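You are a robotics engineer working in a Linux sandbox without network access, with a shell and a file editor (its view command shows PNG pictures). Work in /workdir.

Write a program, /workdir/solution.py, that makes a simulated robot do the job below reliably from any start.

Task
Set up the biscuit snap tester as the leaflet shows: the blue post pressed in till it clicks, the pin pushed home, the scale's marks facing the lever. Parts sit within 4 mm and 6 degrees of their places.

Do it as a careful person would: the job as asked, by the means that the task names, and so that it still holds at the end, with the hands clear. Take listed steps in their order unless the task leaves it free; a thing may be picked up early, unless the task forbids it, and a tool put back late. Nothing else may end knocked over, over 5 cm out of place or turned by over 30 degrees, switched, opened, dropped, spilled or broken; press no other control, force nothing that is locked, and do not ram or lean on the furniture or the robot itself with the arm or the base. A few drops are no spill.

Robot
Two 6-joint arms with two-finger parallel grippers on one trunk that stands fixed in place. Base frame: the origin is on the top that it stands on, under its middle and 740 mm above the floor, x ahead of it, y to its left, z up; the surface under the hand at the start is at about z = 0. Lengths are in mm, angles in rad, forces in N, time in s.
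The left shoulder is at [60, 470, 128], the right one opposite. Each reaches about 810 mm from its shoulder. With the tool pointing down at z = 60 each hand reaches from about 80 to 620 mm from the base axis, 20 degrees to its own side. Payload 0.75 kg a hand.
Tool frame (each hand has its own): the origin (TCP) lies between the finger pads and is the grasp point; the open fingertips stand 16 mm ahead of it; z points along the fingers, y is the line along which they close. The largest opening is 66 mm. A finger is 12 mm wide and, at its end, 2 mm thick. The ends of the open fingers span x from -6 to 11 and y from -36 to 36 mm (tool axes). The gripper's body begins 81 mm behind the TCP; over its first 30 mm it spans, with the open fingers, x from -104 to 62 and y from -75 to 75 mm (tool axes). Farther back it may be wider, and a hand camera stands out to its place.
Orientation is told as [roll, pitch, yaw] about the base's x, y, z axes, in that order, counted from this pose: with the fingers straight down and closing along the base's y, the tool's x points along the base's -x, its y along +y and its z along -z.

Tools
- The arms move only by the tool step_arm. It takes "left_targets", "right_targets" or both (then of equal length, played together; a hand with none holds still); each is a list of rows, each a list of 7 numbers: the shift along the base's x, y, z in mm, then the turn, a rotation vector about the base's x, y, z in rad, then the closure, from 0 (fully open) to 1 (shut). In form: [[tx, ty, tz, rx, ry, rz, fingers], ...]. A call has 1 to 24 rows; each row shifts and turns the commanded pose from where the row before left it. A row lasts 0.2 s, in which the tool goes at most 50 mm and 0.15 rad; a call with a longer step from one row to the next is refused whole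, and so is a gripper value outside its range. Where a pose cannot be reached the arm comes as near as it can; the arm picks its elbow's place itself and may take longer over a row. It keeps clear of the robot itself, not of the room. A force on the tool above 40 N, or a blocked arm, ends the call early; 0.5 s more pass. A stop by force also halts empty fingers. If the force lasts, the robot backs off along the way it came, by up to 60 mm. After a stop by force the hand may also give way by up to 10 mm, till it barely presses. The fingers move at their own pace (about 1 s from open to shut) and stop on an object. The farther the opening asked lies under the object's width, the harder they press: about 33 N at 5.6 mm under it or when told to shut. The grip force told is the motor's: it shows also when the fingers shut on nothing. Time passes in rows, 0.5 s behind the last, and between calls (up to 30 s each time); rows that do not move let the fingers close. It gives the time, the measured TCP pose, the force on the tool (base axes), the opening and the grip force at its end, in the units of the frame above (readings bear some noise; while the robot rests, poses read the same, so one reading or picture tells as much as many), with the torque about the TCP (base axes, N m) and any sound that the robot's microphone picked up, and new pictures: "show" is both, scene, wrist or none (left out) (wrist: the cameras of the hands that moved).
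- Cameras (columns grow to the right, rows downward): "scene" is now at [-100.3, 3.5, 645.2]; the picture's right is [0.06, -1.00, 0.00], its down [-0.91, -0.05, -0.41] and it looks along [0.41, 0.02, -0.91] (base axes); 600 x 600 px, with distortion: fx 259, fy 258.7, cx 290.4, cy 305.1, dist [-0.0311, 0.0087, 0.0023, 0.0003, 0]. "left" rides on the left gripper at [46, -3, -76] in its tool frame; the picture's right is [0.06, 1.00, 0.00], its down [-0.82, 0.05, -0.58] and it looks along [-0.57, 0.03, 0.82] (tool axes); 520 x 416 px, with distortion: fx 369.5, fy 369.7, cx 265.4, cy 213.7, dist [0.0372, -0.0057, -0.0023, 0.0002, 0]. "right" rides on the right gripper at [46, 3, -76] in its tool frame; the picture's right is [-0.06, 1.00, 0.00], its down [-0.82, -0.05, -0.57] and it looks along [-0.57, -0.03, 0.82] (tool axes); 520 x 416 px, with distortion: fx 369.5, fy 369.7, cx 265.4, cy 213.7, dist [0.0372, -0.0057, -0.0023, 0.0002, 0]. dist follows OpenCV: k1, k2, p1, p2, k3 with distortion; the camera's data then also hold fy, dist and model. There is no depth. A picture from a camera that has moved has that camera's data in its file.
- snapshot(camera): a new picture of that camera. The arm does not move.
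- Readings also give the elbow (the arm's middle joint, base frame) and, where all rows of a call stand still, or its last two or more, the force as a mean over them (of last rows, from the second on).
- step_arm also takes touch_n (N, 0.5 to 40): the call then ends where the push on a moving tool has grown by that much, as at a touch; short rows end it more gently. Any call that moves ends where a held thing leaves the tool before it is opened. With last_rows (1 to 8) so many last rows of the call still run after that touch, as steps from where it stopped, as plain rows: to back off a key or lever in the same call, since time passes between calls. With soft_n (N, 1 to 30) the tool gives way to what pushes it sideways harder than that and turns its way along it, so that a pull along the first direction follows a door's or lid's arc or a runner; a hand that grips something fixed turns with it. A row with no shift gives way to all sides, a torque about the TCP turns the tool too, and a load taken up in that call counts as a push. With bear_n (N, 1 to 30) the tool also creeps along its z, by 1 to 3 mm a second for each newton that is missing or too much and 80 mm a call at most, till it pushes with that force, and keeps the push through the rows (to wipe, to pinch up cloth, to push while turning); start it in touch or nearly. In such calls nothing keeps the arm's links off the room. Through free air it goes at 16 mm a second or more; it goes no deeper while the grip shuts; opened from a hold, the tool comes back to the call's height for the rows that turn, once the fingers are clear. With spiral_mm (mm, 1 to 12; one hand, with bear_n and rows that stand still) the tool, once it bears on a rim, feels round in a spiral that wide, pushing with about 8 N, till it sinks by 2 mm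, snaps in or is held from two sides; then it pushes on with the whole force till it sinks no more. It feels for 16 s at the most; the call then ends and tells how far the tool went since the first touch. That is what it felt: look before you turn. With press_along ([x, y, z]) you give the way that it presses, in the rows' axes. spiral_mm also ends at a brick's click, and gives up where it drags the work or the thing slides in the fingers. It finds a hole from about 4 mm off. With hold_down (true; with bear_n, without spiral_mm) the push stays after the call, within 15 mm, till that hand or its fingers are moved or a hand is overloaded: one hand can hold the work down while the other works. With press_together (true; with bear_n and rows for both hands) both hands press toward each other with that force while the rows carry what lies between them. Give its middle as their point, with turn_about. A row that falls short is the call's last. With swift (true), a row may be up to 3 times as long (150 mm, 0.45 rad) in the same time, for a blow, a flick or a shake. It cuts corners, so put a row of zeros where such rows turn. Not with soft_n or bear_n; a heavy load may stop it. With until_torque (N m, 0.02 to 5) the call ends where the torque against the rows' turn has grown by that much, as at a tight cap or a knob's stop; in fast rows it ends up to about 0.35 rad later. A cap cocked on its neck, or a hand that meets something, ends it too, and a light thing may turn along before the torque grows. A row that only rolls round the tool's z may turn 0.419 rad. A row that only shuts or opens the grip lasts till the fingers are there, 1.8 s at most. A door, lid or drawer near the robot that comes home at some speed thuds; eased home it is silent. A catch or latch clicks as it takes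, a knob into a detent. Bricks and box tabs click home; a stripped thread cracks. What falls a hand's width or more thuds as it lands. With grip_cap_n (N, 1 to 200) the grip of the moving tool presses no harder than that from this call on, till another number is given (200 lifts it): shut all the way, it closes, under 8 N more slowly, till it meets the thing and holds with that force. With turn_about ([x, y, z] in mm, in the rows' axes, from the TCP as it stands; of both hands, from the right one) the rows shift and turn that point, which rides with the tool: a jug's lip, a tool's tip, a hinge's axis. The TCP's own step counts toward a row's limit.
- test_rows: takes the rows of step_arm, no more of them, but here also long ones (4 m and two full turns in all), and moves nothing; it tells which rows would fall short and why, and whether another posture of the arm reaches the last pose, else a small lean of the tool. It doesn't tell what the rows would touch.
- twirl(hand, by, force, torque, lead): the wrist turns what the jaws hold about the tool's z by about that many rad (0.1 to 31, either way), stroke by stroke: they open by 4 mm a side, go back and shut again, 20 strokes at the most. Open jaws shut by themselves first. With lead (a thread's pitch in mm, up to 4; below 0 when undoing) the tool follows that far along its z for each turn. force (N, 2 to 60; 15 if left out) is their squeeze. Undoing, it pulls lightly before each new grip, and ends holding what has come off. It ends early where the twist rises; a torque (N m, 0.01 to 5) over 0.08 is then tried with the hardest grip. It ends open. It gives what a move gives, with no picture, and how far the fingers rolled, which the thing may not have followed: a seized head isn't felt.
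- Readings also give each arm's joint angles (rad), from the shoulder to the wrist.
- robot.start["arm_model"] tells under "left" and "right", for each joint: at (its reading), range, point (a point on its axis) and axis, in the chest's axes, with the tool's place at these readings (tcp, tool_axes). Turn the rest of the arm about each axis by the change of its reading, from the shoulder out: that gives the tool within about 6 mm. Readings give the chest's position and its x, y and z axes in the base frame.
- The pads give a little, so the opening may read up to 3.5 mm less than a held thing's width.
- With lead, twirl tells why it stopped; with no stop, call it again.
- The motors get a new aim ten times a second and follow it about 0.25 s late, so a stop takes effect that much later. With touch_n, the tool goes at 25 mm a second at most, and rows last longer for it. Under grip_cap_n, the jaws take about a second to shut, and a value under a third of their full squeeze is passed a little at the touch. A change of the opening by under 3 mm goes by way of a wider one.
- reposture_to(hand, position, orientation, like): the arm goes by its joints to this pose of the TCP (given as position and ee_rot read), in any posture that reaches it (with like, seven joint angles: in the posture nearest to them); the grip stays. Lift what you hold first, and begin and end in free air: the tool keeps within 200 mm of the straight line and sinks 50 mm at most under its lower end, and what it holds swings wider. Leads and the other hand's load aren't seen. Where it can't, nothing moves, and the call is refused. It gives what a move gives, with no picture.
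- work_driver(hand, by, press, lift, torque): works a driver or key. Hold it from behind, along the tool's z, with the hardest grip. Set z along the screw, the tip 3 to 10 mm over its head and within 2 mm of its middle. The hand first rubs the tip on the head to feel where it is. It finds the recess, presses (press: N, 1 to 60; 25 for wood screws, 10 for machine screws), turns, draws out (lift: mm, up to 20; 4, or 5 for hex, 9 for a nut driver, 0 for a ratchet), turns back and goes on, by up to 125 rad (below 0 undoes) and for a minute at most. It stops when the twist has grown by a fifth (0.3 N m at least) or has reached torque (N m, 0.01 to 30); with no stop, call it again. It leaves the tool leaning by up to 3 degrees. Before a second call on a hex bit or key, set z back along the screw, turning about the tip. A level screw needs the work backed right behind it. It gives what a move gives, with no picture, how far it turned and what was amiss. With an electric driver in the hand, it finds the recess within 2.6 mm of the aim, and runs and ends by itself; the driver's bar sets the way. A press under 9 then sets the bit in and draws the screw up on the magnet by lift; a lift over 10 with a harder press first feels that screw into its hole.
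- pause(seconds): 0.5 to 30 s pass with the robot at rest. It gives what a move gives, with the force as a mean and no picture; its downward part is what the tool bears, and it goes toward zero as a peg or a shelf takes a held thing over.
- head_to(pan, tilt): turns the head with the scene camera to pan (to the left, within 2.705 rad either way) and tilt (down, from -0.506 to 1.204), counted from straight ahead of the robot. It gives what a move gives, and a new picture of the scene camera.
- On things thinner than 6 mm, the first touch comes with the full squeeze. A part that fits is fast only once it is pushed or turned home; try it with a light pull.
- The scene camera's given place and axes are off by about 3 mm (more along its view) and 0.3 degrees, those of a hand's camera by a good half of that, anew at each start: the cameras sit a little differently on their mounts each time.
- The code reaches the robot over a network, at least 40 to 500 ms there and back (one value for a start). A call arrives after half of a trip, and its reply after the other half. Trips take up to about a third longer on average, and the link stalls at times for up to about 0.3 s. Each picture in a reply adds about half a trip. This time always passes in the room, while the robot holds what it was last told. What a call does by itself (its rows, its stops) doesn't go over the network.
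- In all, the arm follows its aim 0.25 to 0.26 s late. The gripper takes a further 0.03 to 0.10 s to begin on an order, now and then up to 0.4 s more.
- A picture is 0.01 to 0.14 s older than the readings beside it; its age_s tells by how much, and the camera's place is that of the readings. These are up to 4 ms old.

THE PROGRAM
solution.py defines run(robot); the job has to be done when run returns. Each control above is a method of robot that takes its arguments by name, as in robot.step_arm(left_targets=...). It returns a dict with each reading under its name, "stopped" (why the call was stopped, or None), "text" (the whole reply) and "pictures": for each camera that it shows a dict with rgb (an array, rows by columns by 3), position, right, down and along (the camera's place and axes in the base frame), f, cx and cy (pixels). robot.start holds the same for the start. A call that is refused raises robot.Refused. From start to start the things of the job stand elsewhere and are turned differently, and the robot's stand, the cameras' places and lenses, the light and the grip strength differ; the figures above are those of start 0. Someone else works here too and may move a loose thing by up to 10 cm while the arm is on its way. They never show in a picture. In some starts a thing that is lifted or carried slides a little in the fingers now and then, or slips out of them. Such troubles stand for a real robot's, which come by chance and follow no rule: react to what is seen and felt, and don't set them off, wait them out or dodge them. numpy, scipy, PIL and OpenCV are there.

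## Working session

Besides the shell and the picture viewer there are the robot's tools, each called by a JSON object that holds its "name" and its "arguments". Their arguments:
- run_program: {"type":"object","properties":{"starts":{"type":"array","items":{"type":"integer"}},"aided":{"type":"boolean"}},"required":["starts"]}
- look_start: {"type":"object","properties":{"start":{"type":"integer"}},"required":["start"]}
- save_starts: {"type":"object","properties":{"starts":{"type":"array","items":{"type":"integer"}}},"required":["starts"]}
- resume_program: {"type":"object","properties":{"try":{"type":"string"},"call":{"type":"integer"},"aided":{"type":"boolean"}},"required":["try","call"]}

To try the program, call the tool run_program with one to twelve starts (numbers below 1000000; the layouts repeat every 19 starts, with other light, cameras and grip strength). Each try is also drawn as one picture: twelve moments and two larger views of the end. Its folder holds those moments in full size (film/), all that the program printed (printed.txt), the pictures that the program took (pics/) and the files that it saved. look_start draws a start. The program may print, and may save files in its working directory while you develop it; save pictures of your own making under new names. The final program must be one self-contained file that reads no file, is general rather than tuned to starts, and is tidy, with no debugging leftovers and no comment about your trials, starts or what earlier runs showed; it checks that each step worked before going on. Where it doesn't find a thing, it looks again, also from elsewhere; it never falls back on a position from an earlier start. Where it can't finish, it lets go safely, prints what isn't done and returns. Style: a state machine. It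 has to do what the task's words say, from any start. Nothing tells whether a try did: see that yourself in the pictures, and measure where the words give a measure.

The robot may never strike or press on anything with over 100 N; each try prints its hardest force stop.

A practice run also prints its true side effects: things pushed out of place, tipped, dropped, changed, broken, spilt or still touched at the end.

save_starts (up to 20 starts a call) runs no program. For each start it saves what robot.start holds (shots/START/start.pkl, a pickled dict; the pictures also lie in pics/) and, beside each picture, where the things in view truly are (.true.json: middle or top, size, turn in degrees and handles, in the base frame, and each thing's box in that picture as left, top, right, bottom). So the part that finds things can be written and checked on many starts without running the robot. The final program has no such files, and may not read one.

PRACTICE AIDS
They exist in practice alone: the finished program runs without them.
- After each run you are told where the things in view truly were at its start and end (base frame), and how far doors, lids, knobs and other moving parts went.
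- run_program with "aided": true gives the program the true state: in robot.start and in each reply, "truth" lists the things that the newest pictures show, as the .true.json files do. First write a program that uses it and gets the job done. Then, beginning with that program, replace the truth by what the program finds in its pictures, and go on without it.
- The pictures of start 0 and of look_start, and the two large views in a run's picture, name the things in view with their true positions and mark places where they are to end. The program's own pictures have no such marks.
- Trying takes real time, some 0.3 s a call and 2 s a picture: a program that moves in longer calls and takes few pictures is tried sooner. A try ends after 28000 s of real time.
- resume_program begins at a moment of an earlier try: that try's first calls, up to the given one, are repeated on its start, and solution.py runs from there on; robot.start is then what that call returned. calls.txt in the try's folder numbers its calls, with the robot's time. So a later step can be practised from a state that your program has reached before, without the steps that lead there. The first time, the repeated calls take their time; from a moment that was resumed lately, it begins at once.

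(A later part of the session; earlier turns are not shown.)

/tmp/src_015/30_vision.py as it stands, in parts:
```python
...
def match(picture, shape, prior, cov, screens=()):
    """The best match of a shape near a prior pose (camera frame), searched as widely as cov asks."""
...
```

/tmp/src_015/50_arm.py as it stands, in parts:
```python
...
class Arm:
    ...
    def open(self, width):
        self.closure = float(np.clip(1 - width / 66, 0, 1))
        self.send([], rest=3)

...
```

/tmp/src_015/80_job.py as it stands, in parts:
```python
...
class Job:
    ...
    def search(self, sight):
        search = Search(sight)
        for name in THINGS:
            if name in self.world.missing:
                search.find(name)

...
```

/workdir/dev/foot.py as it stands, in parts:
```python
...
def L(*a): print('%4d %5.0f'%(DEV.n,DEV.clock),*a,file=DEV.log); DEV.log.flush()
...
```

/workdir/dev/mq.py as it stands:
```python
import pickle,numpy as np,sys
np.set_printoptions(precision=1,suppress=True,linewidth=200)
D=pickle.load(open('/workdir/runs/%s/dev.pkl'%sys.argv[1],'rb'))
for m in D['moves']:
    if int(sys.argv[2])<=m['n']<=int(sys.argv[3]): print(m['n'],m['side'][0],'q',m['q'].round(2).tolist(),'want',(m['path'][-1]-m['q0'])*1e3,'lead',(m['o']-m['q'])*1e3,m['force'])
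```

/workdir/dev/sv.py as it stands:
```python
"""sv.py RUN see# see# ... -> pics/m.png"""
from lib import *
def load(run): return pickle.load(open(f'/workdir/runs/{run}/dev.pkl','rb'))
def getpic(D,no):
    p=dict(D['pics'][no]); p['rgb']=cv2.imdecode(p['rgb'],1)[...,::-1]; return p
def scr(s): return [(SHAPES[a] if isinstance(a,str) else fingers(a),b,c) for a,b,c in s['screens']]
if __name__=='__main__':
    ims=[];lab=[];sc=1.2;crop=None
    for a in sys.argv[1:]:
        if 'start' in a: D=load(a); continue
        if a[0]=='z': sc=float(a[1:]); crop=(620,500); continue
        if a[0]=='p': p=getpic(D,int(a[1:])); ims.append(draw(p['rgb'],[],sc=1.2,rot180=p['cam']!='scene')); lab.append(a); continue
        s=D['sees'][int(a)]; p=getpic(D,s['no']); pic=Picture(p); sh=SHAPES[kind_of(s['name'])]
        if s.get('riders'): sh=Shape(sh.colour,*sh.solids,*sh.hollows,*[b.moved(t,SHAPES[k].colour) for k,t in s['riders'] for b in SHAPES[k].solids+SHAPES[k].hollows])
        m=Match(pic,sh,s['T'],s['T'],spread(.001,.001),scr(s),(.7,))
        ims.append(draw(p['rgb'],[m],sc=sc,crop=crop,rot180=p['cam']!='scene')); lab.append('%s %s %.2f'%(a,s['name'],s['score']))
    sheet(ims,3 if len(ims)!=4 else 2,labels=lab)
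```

```bash
cd /workdir/dev && python3 sv.py 015_start4 z3 412 414 015_start6 447 443 015_start10 414 412; cat lib.py | head -70; sed -n 1,157p ../src/20_shapes.py
```

```text
import glob,os,pickle,sys,time
import numpy as np
from PIL import Image, ImageDraw
for _f in sorted(glob.glob('/workdir/src/*.py')): exec(compile(open(_f).read(),_f,'exec'))
np.set_printoptions(precision=2,suppress=True,linewidth=200)
TN={'tester base':'base','guide post':'guide','biscuit support':'support','crumb cup':'cup','scale plate':'scale','finger biscuit':'biscuit','lever arm':'lever','pivot pin':'pin','weight carrier':'carrier','large weight':'large','medium weight':'medium','small weight':'small','pivot post':'pivot','leaflet':'leaflet','lever holder':'holder','biscuit rest':'rest'}
def tpose(t):
    n=TN[t['name']]; R=rot(Z*t['yaw']*DEG)
    off={'lever':[0,0,-6],'pin':[0,11,0]}.get(n,[0,0,t['size'][2]/2])
    p=np.array(t['centre'])-R@off
    if n not in('lever','pin') and t['tilt']==0: p[2]=t['foot_top_z'][0]
    return n,pose(p,R)
def campose(p):
    R=np.array([p['right'],p['down'],p['along']]).T; u,_,v=np.linalg.svd(R)
    return pose(p['position'],u@v)
def draw(rgb,ms,sc=3,crop=None,rot180=True,gamma=.7):
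    a=(255*(np.clip(rgb,0,255)/255.)**gamma).astype(np.uint8)
    im=Image.fromarray(a).resize((int(a.shape[1]*sc),int(a.shape[0]*sc)),Image.BICUBIC); d=ImageDraw.Draw(im); P=[]
    for m in ms:
        o=getattr(m,'outline',m)
        if not hasattr(o,'local'): continue
        px=o.picture.project(carry(m.T,o.local)); P.append(px)
        for k,(u,v) in enumerate((px+.5)*sc-.5):
            ok=m.hits[k]>.4 if hasattr(m,'hits') else True
            d.rectangle([u-.5,v-.5,u+.5,v+.5],fill=(0,255,255) if ok else (255,0,255))
    if crop and P:
        P=np.concatenate(P); c=(P.min(0)+P.max(0))/2*sc; im=im.crop((int(c[0]-crop[0]/2),int(c[1]-crop[1]/2),int(c[0]-crop[0]/2)+crop[0],int(c[1]-crop[1]/2)+crop[1]))
    return im.rotate(180) if rot180 else im
def sheet(ims,cols,out='/workdir/pics/m.png',labels=None):
    w=max(i.width for i in ims);h=max(i.height for i in ims)
    M=Image.new('RGB',(w*min(cols,len(ims)),h*((len(ims)+cols-1)//cols)))
    for j,im in enumerate(ims):
        M.paste(im,((j%cols)*w,(j//cols)*h))
        if labels: ImageDraw.Draw(M).text(((j%cols)*w+2,(j//cols)*h+2),str(labels[j]),fill=(255,255,0))
    M.save(out)
# ---------------------------------------------------------------- shapes

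class Block:
    """A box; with an axis, the cylinder that fills it. A hollow one is cut out of the others."""

    def __init__(self, xs, ys, zs, axis=None, fillet=0.0, hollow=False, colour=None, corner=None):
        self.low, self.high = np.array([s if np.ndim(s) else (-s / 2, s / 2) for s in (xs, ys, zs)], float).T
        self.middle, self.half = (self.low + self.high) / 2, (self.high - self.low) / 2
        self.axis, self.fillet, self.hollow, self.colour = axis, fillet, hollow, colour
        self.corner = fillet if corner is None else corner

    def moved(self, shift, colour):
        return Block(*zip(self.low + shift, self.high + shift), self.axis, self.fillet, self.hollow,
                     self.colour or colour, self.corner)

    def distance(self, points):
        d = np.abs(points - self.middle)
        if self.axis is None:
            d = d - self.half
        else:
            a, b, c = np.roll([0, 1, 2], -self.axis)
            d = np.stack([d[..., a] - self.half[a], np.hypot(d[..., b], d[..., c]) - self.half[b]], -1)
        return norm(np.maximum(d, 0)) + np.minimum(d.max(-1), 0)

    def span(self, eye, rays, grow):
        """Where the rays eye + t * ray, t from 0 to 1, enter and leave the block."""
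        half, eye = np.maximum(self.half + grow, 0.01), eye - self.middle
        rays = np.where(np.abs(rays) < 1e-9, 1e-9, rays)
        t0, t1 = (-half - eye) / rays, (half - eye) / rays
        enter, leave = np.minimum(t0, t1).max(1), np.maximum(t0, t1).min(1)
        if self.axis is not None:
            flat = np.arange(3) != self.axis
            a, b = (rays[:, flat] ** 2).sum(1), rays[:, flat] @ eye[flat]
            root = np.sqrt(np.maximum(b * b - a * (eye[flat] @ eye[flat] - half[flat][0] ** 2), 0))
            enter, leave = np.maximum(enter, (-b - root) / a), np.minimum(leave, (root - b) / a)
        return np.maximum(enter, 0), np.minimum(leave, 1)

    def rims(self, pitch):
        """Points on the edges, each with the normals of its two faces and its fillet."""
        axes = np.eye(3)
        if self.axis is not None:
            a, b, c = np.roll([0, 1, 2], -self.axis)
            for end in (axes[a], -axes[a]):
                for angle in np.linspace(0, 2 * np.pi, max(24, int(6.3 * self.half[b] / pitch)), endpoint=False):
                    out = np.cos(angle) * axes[b] + np.sin(angle) * axes[c]
                    yield self.middle + (out + end) * self.half, out, end, self.fillet
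            return
        for a, b, c in ((0, 1, 2), (1, 2, 0), (2, 0, 1)):
            length = max(self.half[a] - max(0.8, self.fillet if a == 2 else self.corner), 0)
            for u in (axes[b], -axes[b]):
                for w in (axes[c], -axes[c]):
                    for along in np.linspace(-length, length, max(2, int(2 * self.half[a] / pitch + 0.4))):
                        yield (self.middle + along * axes[a] + (u + w) * self.half, u, w,
                               self.corner if a == 2 else self.fillet)


class Wedge:
    """A box that tapers along z: two sections, each given as (z, xs, ys)."""

    axis, hollow = None, False

    def __init__(self, first, second, colour=None):
        self.colour = colour
        self.corners = np.array([[(xs[i], ys[j], z) for i, j in ((0, 0), (1, 0), (1, 1), (0, 1))]
                                 for z, xs, ys in (first, second)], float)
        a, b = self.corners
        self.low, self.high = self.corners.min((0, 1)), self.corners.max((0, 1))
        self.normals = np.r_[unit(np.cross(np.roll(a, -1, 0) - a, b - a)), [-Z, Z]]
        self.levels = (self.normals * np.r_[a, a[:1], b[:1]]).sum(1)

    def moved(self, shift, colour):
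        return Wedge(*((c[0, 2], c[:2, 0], c[1:3, 1]) for c in self.corners + shift), self.colour or colour)

    def distance(self, points):
        beyond = norm(np.maximum(np.maximum(self.low - points, points - self.high), 0))
        faces = (points @ self.normals.T - self.levels).max(-1)
        return np.where(beyond > 0, np.maximum(faces, beyond), faces)

    def span(self, eye, rays, grow):
        rate = rays @ self.normals.T
        t = (self.levels + grow - self.normals @ eye) / np.where(np.abs(rate) < 1e-9, 1e-9, rate)
        return np.where(rate <= -1e-9, t, 0).max(1).clip(0), np.where(rate > -1e-9, t, 1).min(1).clip(None, 1)

    def rims(self, pitch):
        (a, b), n = self.corners, self.normals
        for i in range(4):
            for start, end, u, w in ((a[i], b[i], n[(i - 1) % 4], n[i]), (a[i], a[(i + 1) % 4], n[i], n[4]),
                                     (b[i], b[(i + 1) % 4], n[i], n[5])):
                for point in np.linspace(start, end, int(norm(end - start) / pitch) + 2)[1:-1]:
                    yield point, u, w, 0.0


class Shape:
    """A thing made of blocks, with the edges that a camera can see of it."""

    PITCH = 1.5

    def __init__(self, colour, *blocks):
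        self.colour = colour
        self.solids = [b for b in blocks if not b.hollow]
        self.hollows = [b for b in blocks if b.hollow]
        self.low = np.min([b.low for b in self.solids], 0)
        self.high = np.max([b.high for b in self.solids], 0)
        self.middle, self.radius = (self.low + self.high) / 2, norm(self.high - self.low) / 2
        rims = [rim + (b.colour or colour,) for b in blocks for rim in b.rims(self.PITCH)]
        point, u, w, fillet, colours = (np.array(column) for column in zip(*rims))
        signs = np.array([(1, 1), (1, -1), (-1, 1), (-1, -1)])
        filled = np.stack([self.holds(point + 0.2 * (a * u + b * w)) for a, b in signs], 1)
        keep = filled.sum(1) == 1
        sign = -signs[filled.argmax(1)]
        self.point, self.fillet, self.colours = point[keep], fillet[keep], colours[keep]
        self.u, self.w = (u * sign[:, :1])[keep], (w * sign[:, 1:])[keep]
        self.flanks = [b for b in self.solids if b.axis is not None]

    def distance(self, points):
        return np.min([b.distance(points) for b in self.solids], 0)

    def holds(self, points):
        inside = self.distance(points) < 0
        for block in self.hollows:
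            inside &= block.distance(points) > 0
        return inside

    def hides(self, eye, points, grow):
        rays, hidden = points - eye, np.zeros(len(points), bool)
        gaps = [b.span(eye, rays, 0.3 - min(grow, 0)) for b in self.hollows]
        for block in self.solids:
            enter, leave = block.span(eye, rays, min(grow, 0) if gaps else grow)
            depth = leave - enter
            for a, b in gaps:
                depth = depth - np.maximum(np.minimum(b, leave) - np.maximum(a, enter), 0)
            hidden |= depth > 1e-4
        return hidden

    def outline(self, eye):
        """Visible edge points with their tangents, outward normals, colours and whether they are contours."""
        sight = unit(eye - self.point)
        a, b = (self.u * sight).sum(1), (self.w * sight).sum(1)
        seen, contour = np.maximum(a, b) > 0.05, np.minimum(a, b) < 0.05
        out = unit(np.where(contour[:, None], np.abs(b)[:, None] * self.u + np.abs(a)[:, None] * self.w,
                            self.u + self.w))
        point = self.point + self.fillet[:, None] * (out - self.u - self.w)
        rows = [[v[seen] for v in (point, np.cross(self.u, self.w), out, self.colours, contour)]]
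        for block in self.flanks:
            axis, radius = np.eye(3)[block.axis], block.half[block.axis - 1]
            toward = (eye - block.middle) * (1 - axis)
            lean = min(radius / max(norm(toward), 1e-6), 1)
            along = np.arange(1 - block.half[block.axis], block.half[block.axis] - 0.9, self.PITCH)
            for side in (1, -1) if lean < 1 else ():
                out = lean * unit(toward) + side * np.sqrt(1 - lean ** 2) * np.cross(axis, unit(toward))
                rows.append([block.middle + radius * out + along[:, None] * axis]
                            + [np.repeat([v], len(along), 0) for v in (axis, out, block.colour or self.colour, True)])
        rows = [np.concatenate(column) for column in zip(*rows)]
        free = ~self.hides(eye, rows[0] + 0.9 * rows[2], -0.3)
        return [column[free] for column in rows]
```

View /workdir/pics/m.png

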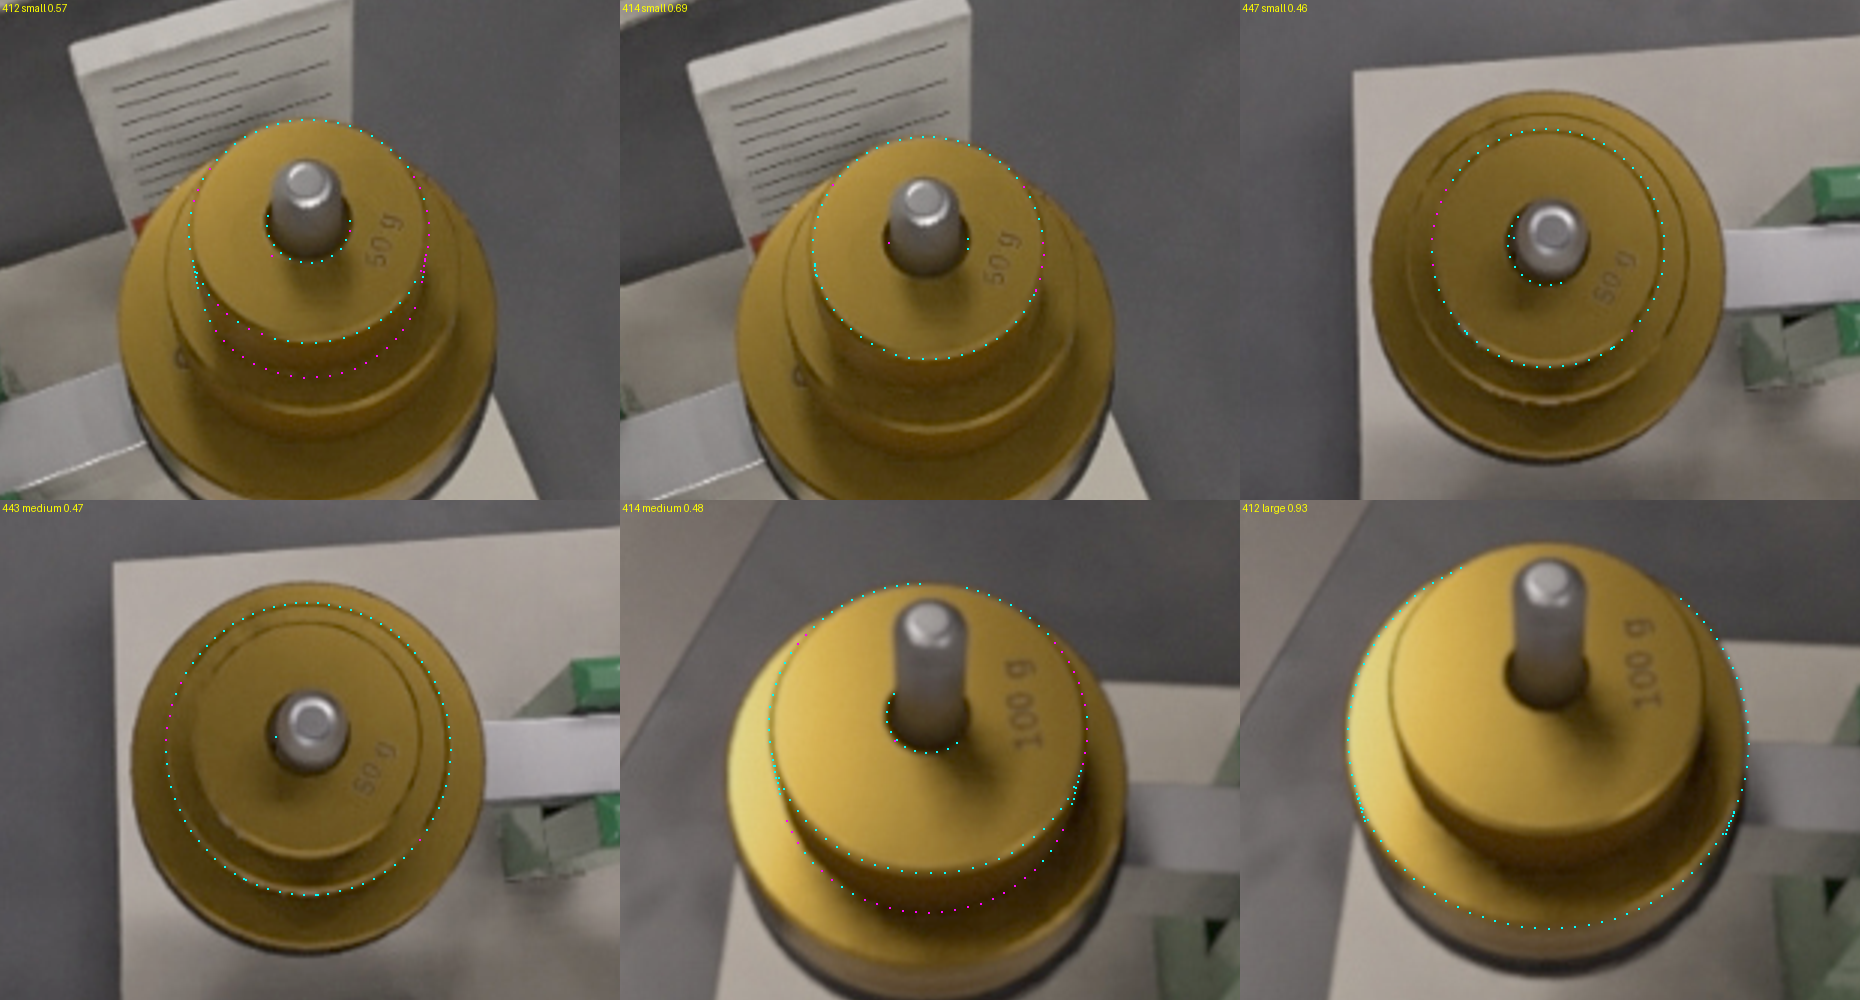

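```bash
cd /workdir && dev/lp 015_start7 100 120 | cut -c1-330 | grep -v "#"; grep -m2 "out of" runs/015_start7/log.txt | cut -c1-700; python3 dev/mq.py 015_start7 104 116; echo; dev/lp 015_start9 205 224 | cut -c1-330;  grep -m2 "stopped" runs/015_start9/log.txt | cut -c1-700; python3 dev/mq.py 015_start9 208 218
```

```text
101 CALIBRATE guide right
107 cal [.1 .1 0 -.1 .1 2.1] [-.9 .2 -.5]
107 CHOOSE guide right
107 plan guide right w 28 lean 45 cost 6.5 [144.7 189.5 20.1] spot [70 175 0]
107 APPROACH guide right
109 !! step_arm None {'right hand out of reach, approached as far as the arm can': "row 3 (row 3: the arm would meet the robot's body; short by 23.0 mm and .0 rad)"} []
110 RECOVER guide right
111 !! step_arm None {'right hand out of reach, approached as far as the arm can': "row 1 (row 1: the arm would meet the robot's body; short by 3.0 mm and .0 rad)"} []
111 RECOVER guide right
113 open 76.1 66.1
114 CHOOSE guide right
114 plan guide right w 28 lean 45 cost 6.5 [144.7 189.5 20.1] spot [70 175 0]
114 APPROACH guide right
115 !! step_arm None {'right hand out of reach, approached as far as the arm can': "row 3 (row 3: the arm would meet the robot's body; short by 26.0 mm and .017 rad)"} []
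116 RECOVER guide right
118 open 76.1 66.1
119 CHOOSE guide right
119 plan guide right w 28 lean 45 cost 6.5 [144.7 189.5 20.1] spot [70 175 0]
119 APPROACH guide right
120 !! step_arm None {'right hand out of reach, approached as far as the arm can': "row 3 (row 3: the arm would meet the robot's body; short by 21.0 mm and .017 rad)"} []
120 RECOVER guide right
 109   316   !! step_arm None {'right hand out of reach, approached as far as the arm can': "row 3 (row 3: the arm would meet the robot's body; short by 23.0 mm and 0.0 rad)"} []
 111   318   !! step_arm None {'right hand out of reach, approached as far as the arm can': "row 1 (row 1: the arm would meet the robot's body; short by 3.0 mm and 0.0 rad)"} []
104 r q [1.5, 0.65, 0.88, -0.26, 1.58, 1.46] want [ 363.1  312.2 -489.6 -262.6  215.3 1638.4] lead [  1.8 -33.7  13.5  -3.8 -14.5   5.4] [0.57, 8.47, 2.34]
106 r q [1.12, 0.61, 0.86, 0.19, 1.29, 2.64] want [-389.2  -60.1  -33.6  456.2 -276.2 1173.8] lead [ -1.6 -47.  -14.8   1.5  -0.1   5.2] [2.01, 4.91, -2.32]
114 r q [1.68, 0.45, 1.47, -0.73, 0.75, 1.1] want [  -0.1  -73.6  -78.2  131.7  105.1 -171.3] lead [  1.3 -44.6  -5.2  -3.2  -2.2   5. ] [-0.08, 0.44, -5.18]

206 trim 1 c .8 [-5.6 -1.2 -5.6 .2 -.1 -.3] -> [1.2 1.2 -.2 -.1 .2 .4]
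208 #193 p46 lever .89 s3 l739 [-2.6 .3 .7 -.2 .2 -.1]
211 trim 3 c .7 [-1.9 .5 -3.6 0 0 0] -> [-.4 -.4 .2 -.3 -.7 -.1]
212 shut 11.2 33.0
213 CARRY lever right
214 !! step_arm stopped in row 1 (right hand): the held thing left the tool; the commanded pose is now the measured one {'stopped in row 1 (right hand)': 'the held thing left the tool; the commanded pose is now the measured one'} 
214 RECOVER lever right
216 open 10.1 10.1
217 SEEK lever right
219 search p47 lever False .00 up 1.00
219 SURVEY lever right
222 search p48 lever True .72 [445.9 -357.8 20.2] up 1.00
222 CHOOSE lever right
222 SEEK lever right
224 search p49 lever False .17 up 1.00
224 SURVEY lever right
 214   565   !! step_arm stopped in row 1 (right hand): the held thing left the tool; the commanded pose is now the measured one {'stopped in row 1 (right hand)': 'the held thing left the tool; the commanded pose is now the measured one'} []
209 r q [0.28, 0.26, 1.94, 0.48, 0.91, -1.7] want [ 0.  10.4  0.   1.2 -6.7 -5.3] lead [  0.6  -6.1  -6.8   3.7 -10.8  -1.7] [-6.81, -1.84, 1.63]
210 r q [0.28, 0.26, 1.94, 0.5, 0.91, -1.72] want [ -6.7   0.    0.   21.5   0.  -21.4] lead [ -2.8 -23.7  -4.7   8.5  -1.   -6.1] [3.03, 0.86, -0.67]
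211 r q [0.28, 0.26, 1.94, 0.5, 0.91, -1.72] want [2.9 0.  0.  0.  2.4 0. ] lead [  0.1 -23.1  -5.7   2.4   3.8  -0.8] [3.39, 0.38, -1.98]
213 r q [0.28, 0.21, 1.91, 0.47, 0.96, -1.68] want [  0.3 -40.5 -26.8 -24.6  57.3  43.2] lead [ -1.6 -34.7 -11.1   0.8   6.1   2.8] [-0.18, 0.08, -6.06]
217 r q [0.28, 0.11, 1.8, 0.42, 1.13, -1.56] want [   1.   -86.  -106.3  -51.2  167.6  107.6] lead [ -2.3 -20.2 -10.6  -3.4   9.9   0.1] [2.31, 0.49, -4.18]
218 r q [0.47, 0.17, 1.53, -0.33, 1.41, -1.64] want [ 190.4   54.9 -249.9 -759.2  271.   -67. ] lead [ 4.2  0.8  0.1 -9.1  2.3  6.8] [-6.98, -4.03, -2.96]
```

```bash
cd /workdir && dev/lp 015_start9 224 240 | cut -c1-230; cd dev; python3 sv.py 015_start9 p46 p47 p48 p49 015_start7 p0 p27
```

```text
224 search p49 lever False .17 up 1.00
224 SURVEY lever right
227 search p50 lever True .74 [445.7 -356 20.3] up 1.00
227 CHOOSE lever right
227 SEEK lever right
229 search p51 lever False .39 up 1.00
229 SURVEY lever right
232 search p52 lever True .73 [446.3 -357.3 20.2] up 1.00
232 CHOOSE lever right
232 SEEK lever right
234 search p53 lever False .03 up 1.00
234 SURVEY lever right
237 search p54 lever True .73 [446.2 -356 20.2] up 1.00
237 CHOOSE lever right
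237 FINISH lever right
238 open 75.9 65.9
239 open 75.8 65.8
```

View /workdir/pics/m.png

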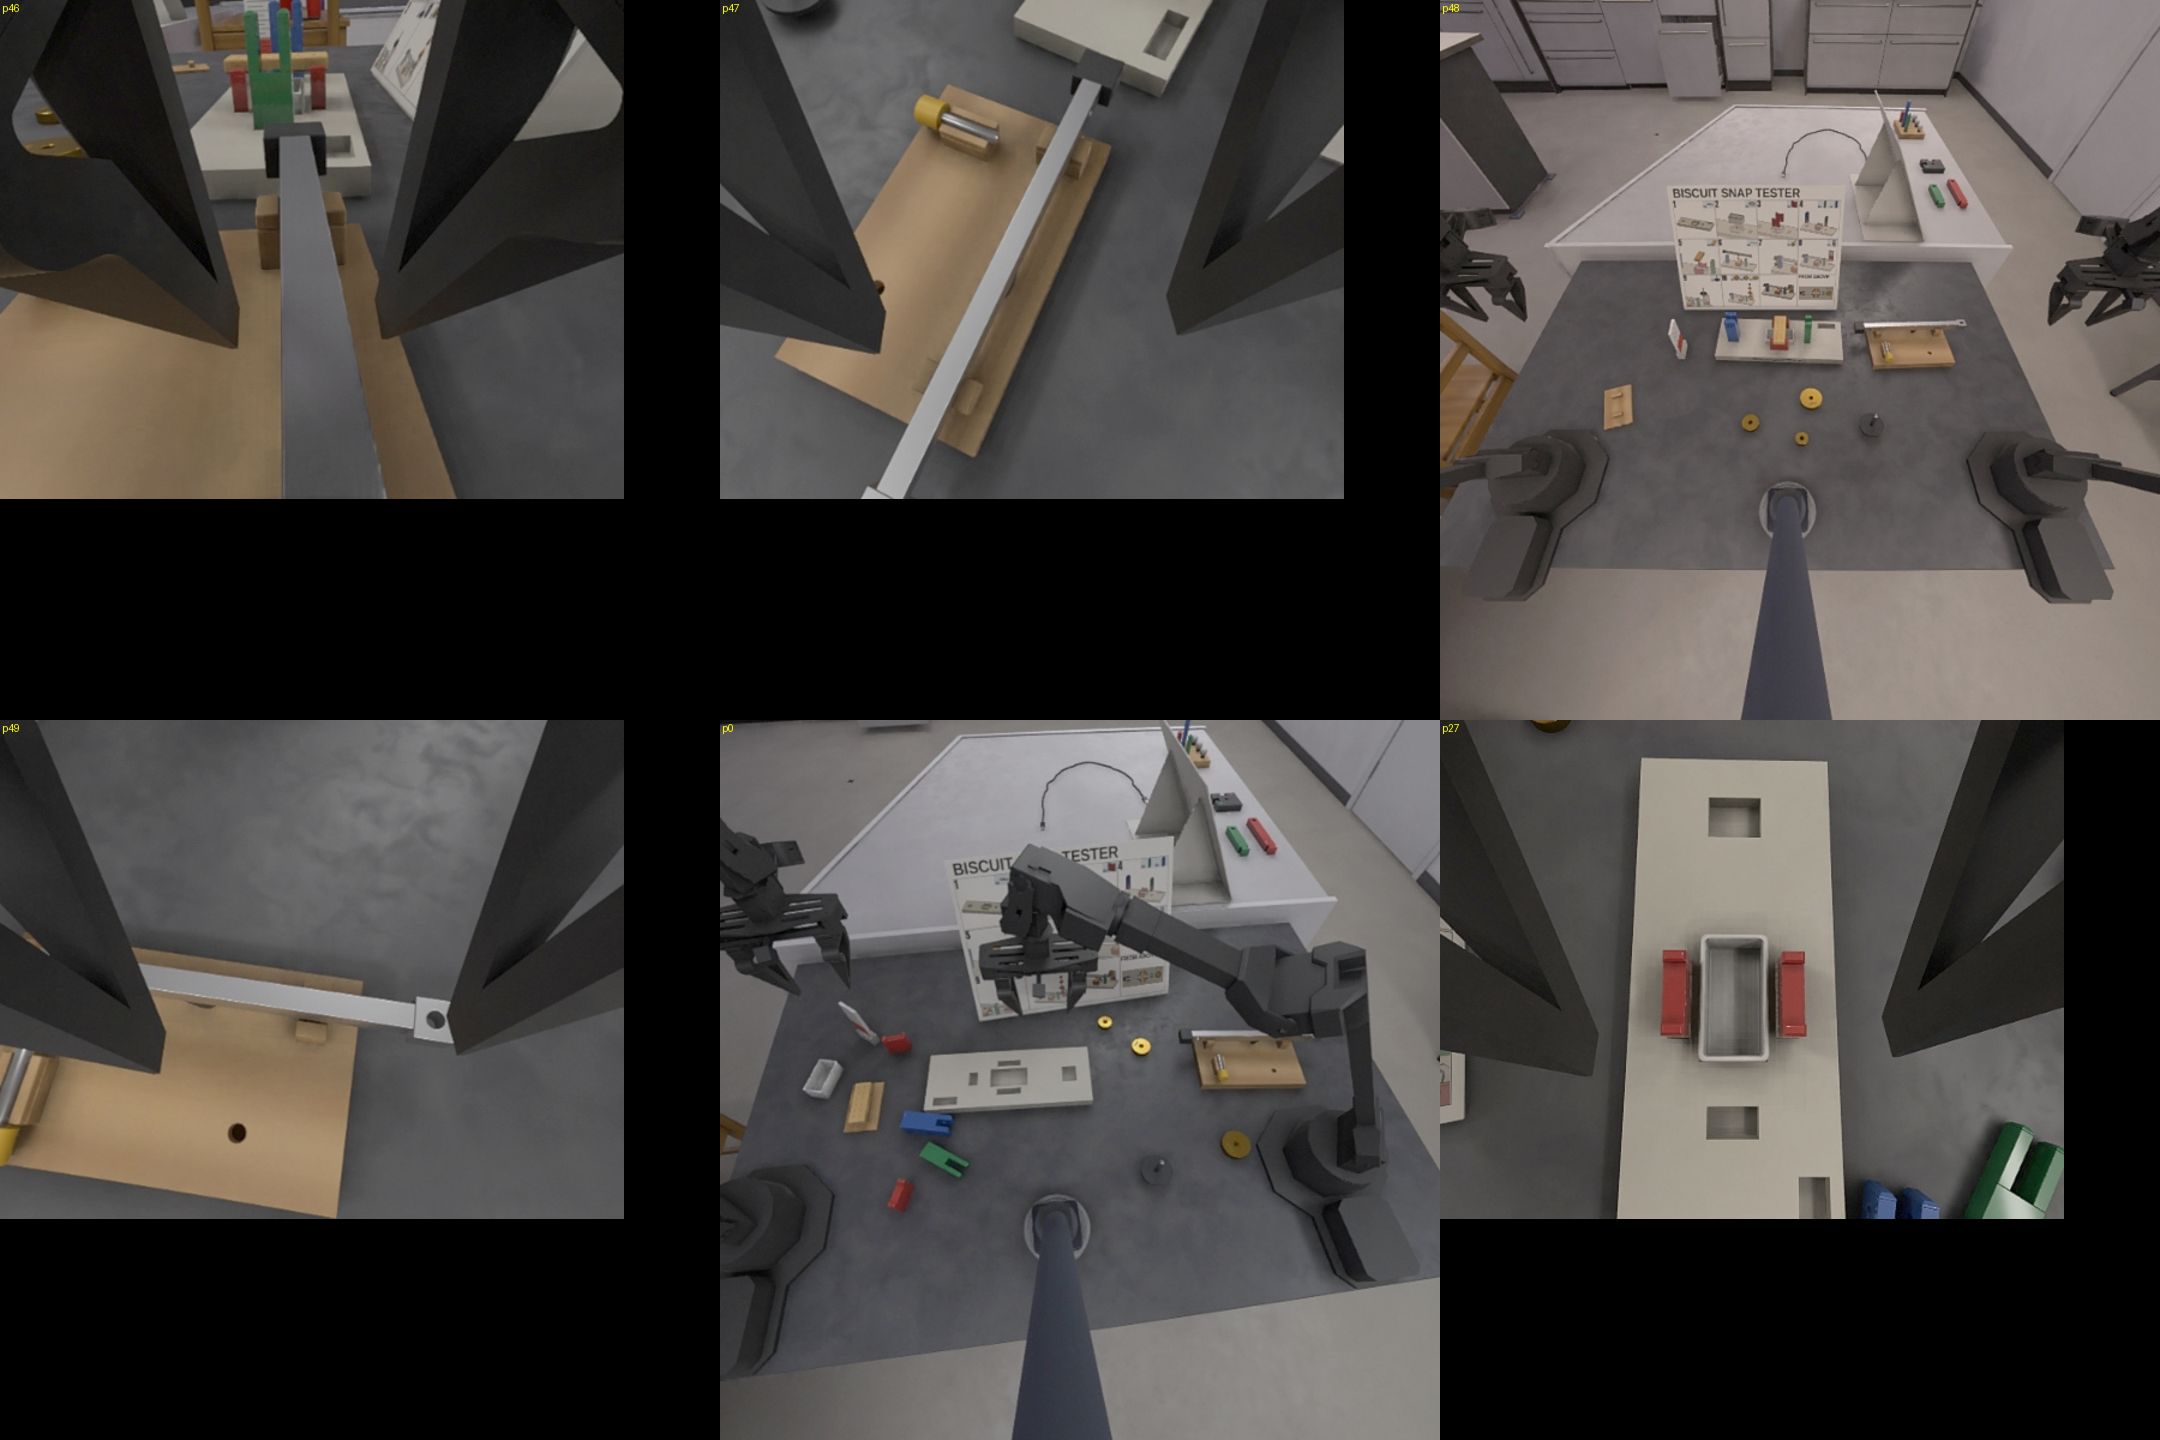

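```bash
cd /workdir && dev/lp 015_start14 343 372 | cut -c1-250 | grep -v "guide\|scale .[6-9]"; python3 dev/mq.py 015_start14 358 370; echo; dev/lp 015_start10 334 356 | cut -c1-250 | grep -v "#"
```

```text
343 #283 p67 base+ .81 s1 l1717 [.1 .3 .3 .4 0 -.1]
343 #285 p67 base .81 s1 l1224 [.1 .3 .3 -.2 0 -.1]
343 seat [.1 .1 0 .1 .2 -.7]
343 CHOOSE scale left
345 plan carrier right w 8 lean 5 cost 3.1 [231.4 -244.3 40.6] spot [105 -70 0]
345 APPROACH carrier right
347 #288 p68 carrier .21 s8 l655 [1.4 9.3 1.2 0 -.1 -10.1]
347 SEEK carrier right
349 search p69 carrier True .78 [229.6 -185 0] up 1.00
349 CHOOSE carrier right
351 plan carrier left w 8 lean 33 cost 2.7 [230.1 -186.5 41.8] spot None
351 APPROACH carrier left
354 #290 p70 carrier .84 s1 l554 [-.6 .2 .9 .1 .3 -3.3]
354 #292 p70 holder .86 s1 l855 [.7 .1 -.3 -.1 -.1 -.2]
354 plan carrier left w 8 lean 33 cost 2.7 [229.8 -186.6 41.8] spot None
354 GRASP carrier left
357 trim 2 c .8 [1 9.2 -.6 -.1 .6 -.7] -> [-2.5 .9 -2 .2 .1 0]
359 #293 p71 carrier .90 s3 l986 [-.3 0 .8 .3 .3 4.2]
362 trim 3 c .6 [1.7 -2.4 .5 2 .1 3.7] -> [0 .4 -.4 .2 0 0]
363 shut 6.6 33.0
364 CARRY carrier left
366 #295 p72 carrier .84 s1 l808 [.2 .3 .1 .2 1.1 -.3]
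366 #297 p72 base+++ .00 s0 l0 [0 0 0 0 0 0]
366 CARRY carrier left
367 !! step_arm None {'heard': 'pop'} []
368 RECOVER carrier left
370 open 10.1 .9
371 SEEK carrier left
358 l q [-1.33, 0.94, 0.79, 0.01, 0.86, 0.11] want [  -2.4   14.2  124.3    1.1 -139.6    0.9] lead [  0.4  -7.4 -14.5  -4.7   3.3   4. ] [-0.03, 0.36, 2.55]
360 l q [-1.34, 0.94, 0.77, 0.04, 0.86, 0.01] want [  -7.     0.    -3.2   47.5   -2.4 -101.4] lead [ -1.1 -24.2 -19.2   4.   -2.1  -2.6] [-1.9, 9.9, -1.76]
361 l q [-1.34, 0.94, 0.79, 0.04, 0.85, 0.01] want [ 0.   0.   8.   4.6 -4.   0. ] lead [  2.4 -23.9 -14.3   4.6   3.3   0.6] [0.39, -2.53, -0.46]
362 l q [-1.34, 0.94, 0.78, 0.05, 0.86, 0.01] want [ 0.   0.  -3.7  5.   6.   0. ] lead [  2.1 -23.6 -22.9   3.3   7.3   0.5] [-0.8, 2.84, -1.0]
364 l q [-1.34, 0.93, 0.75, 0.04, 0.92, 0.01] want [  0.  -16.2 -42.6  -0.6  58.8   0.9] lead [  1.5 -45.9 -34.4   2.8  12.6  -0.1] [-0.84, 1.42, -5.95]
365 l q [-1.13, 0.22, 1.61, 0.6, 1.42, -1.81] want [  204.5  -703.    880.9   556.7   488.2 -1815.3] lead [-0.1 -3.3 -0.6  7.4 -1.2 -0.6] [0.42, -1.44, 3.46]
368 l q [-0.75, 0.12, 2.04, -0.63, 0.51, 1.16] want [  389.9   -54.3   452.3 -1217.1  -897.7  2958.8] lead [13.9 46.9 11.4 18.   8.9  2.2] [-5.69, 1.52, 29.17]

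336 FIT carrier right
338 trim 2 c 1.0 [.7 .4 15.7 9.3 8.3 -.5] -> [-.5 .9 -1.9 .6 -.5 -13.8]
344 trim 5 c 1.7 [.4 1.2 2.6 .8 -.4 -12.8] -> [-.2 .6 -2.5 -.1 -.2 -12.5]
345 push [1 -1.2 10.7 -9.3 -8.7 .2]
346 push [1 3.3 5.3 -8.2 -9.2 .1]
347 push [-.4 1 .8 .2 .1 -.2]
348 RELEASE carrier right
350 open 22.0 22.0
352 !! step_arm None {'right hand out of reach, approached as far as the arm can': "row 5 (row 5: the arm would meet the robot's body; short by 11.0 mm and .0 rad)"} []
353 RECOVER carrier right
355 open 76.1 66.1
356 CHOOSE carrier right
```

```bash
cd /workdir && cat > dev/st.py <<'E'
"""st.py PREFIX...: score/length statistics by state and part"""
import re,glob,sys,collections,numpy as np
S=collections.defaultdict(list)
for p in sys.argv[1:]:
  for f in sorted(glob.glob(f'/workdir/runs/{p}_*/log.txt')):
    st=part=None; best={}
    for l in open(f):
        m=re.match(r' *(\d+) +\d+ ([A-Z_]+) (\w+)',l)
        if m: st,part=m[2],m[3]; continue
        m=re.search(r'see#(\d+) p(\d+) ([a-z]+)( \d)?(\+*) +(wide)? *sc ([\d.]+) sur (\d+) len (\d+)',l)
        if m:
            k=(st,part,m[3]+('+' if m[5] else ''),m[2]); v=(float(m[7])-.003*int(m[8]),int(m[9]),f.split('/')[3][1:].replace('start','')+'#'+m[1])
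            if k not in best or v>best[k]: best[k]=v
    for k,v in best.items(): S[k[:3]].append(v)
for k in sorted(S):
    st,part,name=k
    if st in('APPROACH','GRASP','CARRY','CHECK') and (name==part or name[-1]=='+' or (name=='base' and part in('cup','pivot'))):
        v=S[k]; s=sorted(v); L=sorted(x[1] for x in v)
        print(st[:4],part,name,len(v),'med %.2f'%s[len(s)//2][0],' '.join('%.2f(%s)'%(x[0],x[2]) for x in s[:3] if x[0]<.62),'len',L[:3] if L[0]<400 else '')
E
python3 dev/st.py 013 015; grep -n -B8 "left the tool" runs/011_start2/log.txt | cut -c1-150 | grep -v see#; python3 - <<'E'
import pickle
s=pickle.load(open('/workdir/shots/0/start.pkl','rb'))
print([j['range'] for j in s['arm_model']['left']['joints']] if 'joints' in s['arm_model']['left'] else s['arm_model']['left'])
E
```

```text
APPR biscuit biscuit 18 med 0.89  len 
APPR biscuit rest+ 18 med 0.62 0.53(13_8#138) 0.56(15_10#128) 0.57(15_6#147) len 
APPR carrier carrier 20 med 0.82 0.21(15_14#289) len 
APPR cup base 2 med 0.67 0.30(15_1#3) len [379, 1338]
APPR cup cup 25 med 0.91 0.03(15_13#4) 0.18(13_17#3) 0.31(15_4#5) len 
APPR guide guide 23 med 0.88 0.00(13_13#113) 0.00(13_13#115) 0.00(13_13#117) len [0, 0, 0]
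APPR large large 30 med 0.84 0.01(15_6#346) len 
APPR lever holder+ 19 med 0.85  len 
APPR lever lever 28 med 0.92  len 
APPR medium medium 25 med 0.82 0.02(13_12#362) 0.02(13_5#379) len 
APPR pin holder+ 17 med 0.76  len 
APPR pin pin 31 med 0.74 0.59(15_1#264) 0.61(15_0#214) 0.62(15_10#231) len [213, 214, 214]
APPR pivot base 10 med 0.64 0.00(15_14#112) 0.44(15_17#126) 0.57(15_6#126) len [0, 83, 310]
APPR pivot pivot 21 med 0.86  len 
APPR scale scale 18 med 0.86  len 
APPR small small 17 med 0.81 0.51(13_11#400) len [360, 390, 418]
APPR support support 52 med 0.92  len [99, 240, 263]
CARR biscuit base+ 18 med 0.83  len [373, 420, 477]
CARR biscuit biscuit 18 med 0.96  len 
CARR carrier base+ 15 med 0.83 0.00(15_14#298) len [0, 110, 392]
CARR carrier carrier 15 med 0.88  len 
CARR cup base 21 med 0.98  len 
CARR cup cup 21 med 0.70  len 
CARR guide base+ 20 med 0.98 0.37(13_13#105) len 
CARR guide guide 21 med 0.78 0.21(13_13#103) 0.24(13_13#108) len 
CARR large base+ 14 med 0.86  len [223, 255, 509]
CARR large large 14 med 0.83  len 
CARR lever base+ 17 med 0.87  len [363, 365, 371]
CARR lever lever 18 med 0.88  len 
CARR medium base+ 13 med 0.81  len 
CARR medium medium 14 med 0.70 0.60(13_11#376) len 
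CARR pin base+ 15 med 0.67 0.56(13_8#235) 0.56(15_4#230) 0.57(13_16#247) len 
CARR pin pin 19 med 0.88  len [359, 376, 376]
CARR pivot base 18 med 0.99  len [315, 331, 336]
CARR pivot pivot 19 med 0.78  len 
CARR scale base+ 16 med 0.98  len [162, 184, 255]
CARR scale scale 18 med 0.83  len 
CARR small base+ 12 med 0.72  len [354, 497, 593]
CARR small small 12 med 0.73  len 
CARR support base+ 40 med 0.88  len 
CARR support support 40 med 0.89  len 
CHEC biscuit base+ 18 med 0.83  len 
CHEC biscuit biscuit 18 med 0.96  len 
CHEC carrier base+ 14 med 0.81  len 
CHEC carrier carrier 14 med 0.90  len 
CHEC cup base 21 med 0.95  len 
CHEC cup cup 21 med 0.89  len 
CHEC guide base+ 18 med 0.94  len 
CHEC guide guide 19 med 0.86 0.00(13_13#111) len [0, 592, 610]
CHEC large base+ 17 med 0.77  len 
CHEC large large 17 med 0.89  len [356, 422, 428]
CHEC lever base+ 25 med 0.82  len 
CHEC lever lever 26 med 0.86  len 
CHEC medium base+ 13 med 0.80  len 
CHEC medium medium 14 med 0.64 0.47(15_10#414) 0.55(13_2#416) 0.55(15_18#403) len [320, 326, 339]
CHEC pin base+ 25 med 0.79 0.61(13_16#266) len 
CHEC pin pin 29 med 0.90  len [207, 215, 217]
CHEC pivot base 18 med 0.99  len 
CHEC pivot pivot 19 med 0.85  len 
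CHEC scale base+ 15 med 0.86 0.60(13_2#284) len 
CHEC scale scale 17 med 0.82  len 
CHEC small base+ 12 med 0.80  len 
CHEC small small 12 med 0.68 0.48(15_6#449) 0.53(13_4#593) 0.56(13_11#437) len [202, 204, 253]
CHEC support base+ 40 med 0.82 0.60(15_10#72) len 
CHEC support support 40 med 0.91  len [368, 370, 371]
GRAS biscuit biscuit 18 med 0.88  len 
GRAS carrier carrier 16 med 0.87  len 
GRAS cup cup 21 med 0.88  len 
GRAS guide guide 19 med 0.86  len 
GRAS large large 17 med 0.82  len 
GRAS lever lever 27 med 0.90  len 
GRAS medium medium 14 med 0.78  len 
GRAS pin pin 29 med 0.76 0.59(15_10#233) len [263, 270, 273]
GRAS pivot pivot 19 med 0.82  len 
GRAS scale scale 17 med 0.86  len 
GRAS small small 12 med 0.76  len 
GRAS support support 45 med 0.90 0.00(13_17#44) len [0, 241, 252]
396- 292   735   plan lever right w 12 lean 5 cost 0.0 [ 363.2 -334.6   48.3] spot None
397- 292   735 GRASP lever right
398- 294   742   trim 1 calls 0.6 [-1.2 -1.3 -7.2  0.3 -0.2 -0. ] -> [ 1.1  0.8 -0.3 -0.1  0.3 -0.2]
401- 298   752   trim 2 calls 0.2 [ 1.6  1.9 -6.   0.3  0.4  0.1] -> [-0.   0.1  0.2 -0.1 -0.1 -0.3]
402- 299   754   shut 11.7 20.1
403- 300   756 CARRY lever right
404: 301   758   !! step_arm stopped in row 8 (right hand): the held thing left the tool; the commanded pose is now the measured one {'stopped in row 
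{'at': [0.33947, 0.08168, 0.0, 1.50727, -0.00122, 1.56469, 0.33807], 'range': [[-3.05433, 3.05433], [-1.81514, 1.22173], [0.0, 0.0], [0.03491, 3.10669], [-3.05433, 3.05433], [-1.8326, 2.19911], [-3.05433, 3.05433]], 'point': [[60.0, 470.0, -48.0], [60.0, 470.0, 0.0], [60.0, 470.0, 0.0], [139.0, 442.1, 294.2], [327.6, 375.5, 290.6], [421.9, 342.2, 288.8], [420.7, 342.7, 184.0]], 'axis': [[0.0, 0.0, -1.0], [0.3331, 0.9429, 0.0], [0.0, 0.0, 0.0], [0.3331, 0.9429, 0.0], [-0.9428, 0.333, 0.0181], [0.3331, 0.9429, 0.0013], [0.0108, -0.0052, 0.9999]], 'slides': [False, False, False, False, False, False, False], 'tcp': [419.8, 343.2, 89.0], 'tool_axes': [[-1.0, 0.0007, 0.01], [0.0008, 1.0, 0.0052], [-0.01, 0.0052, -0.9999]]}
```

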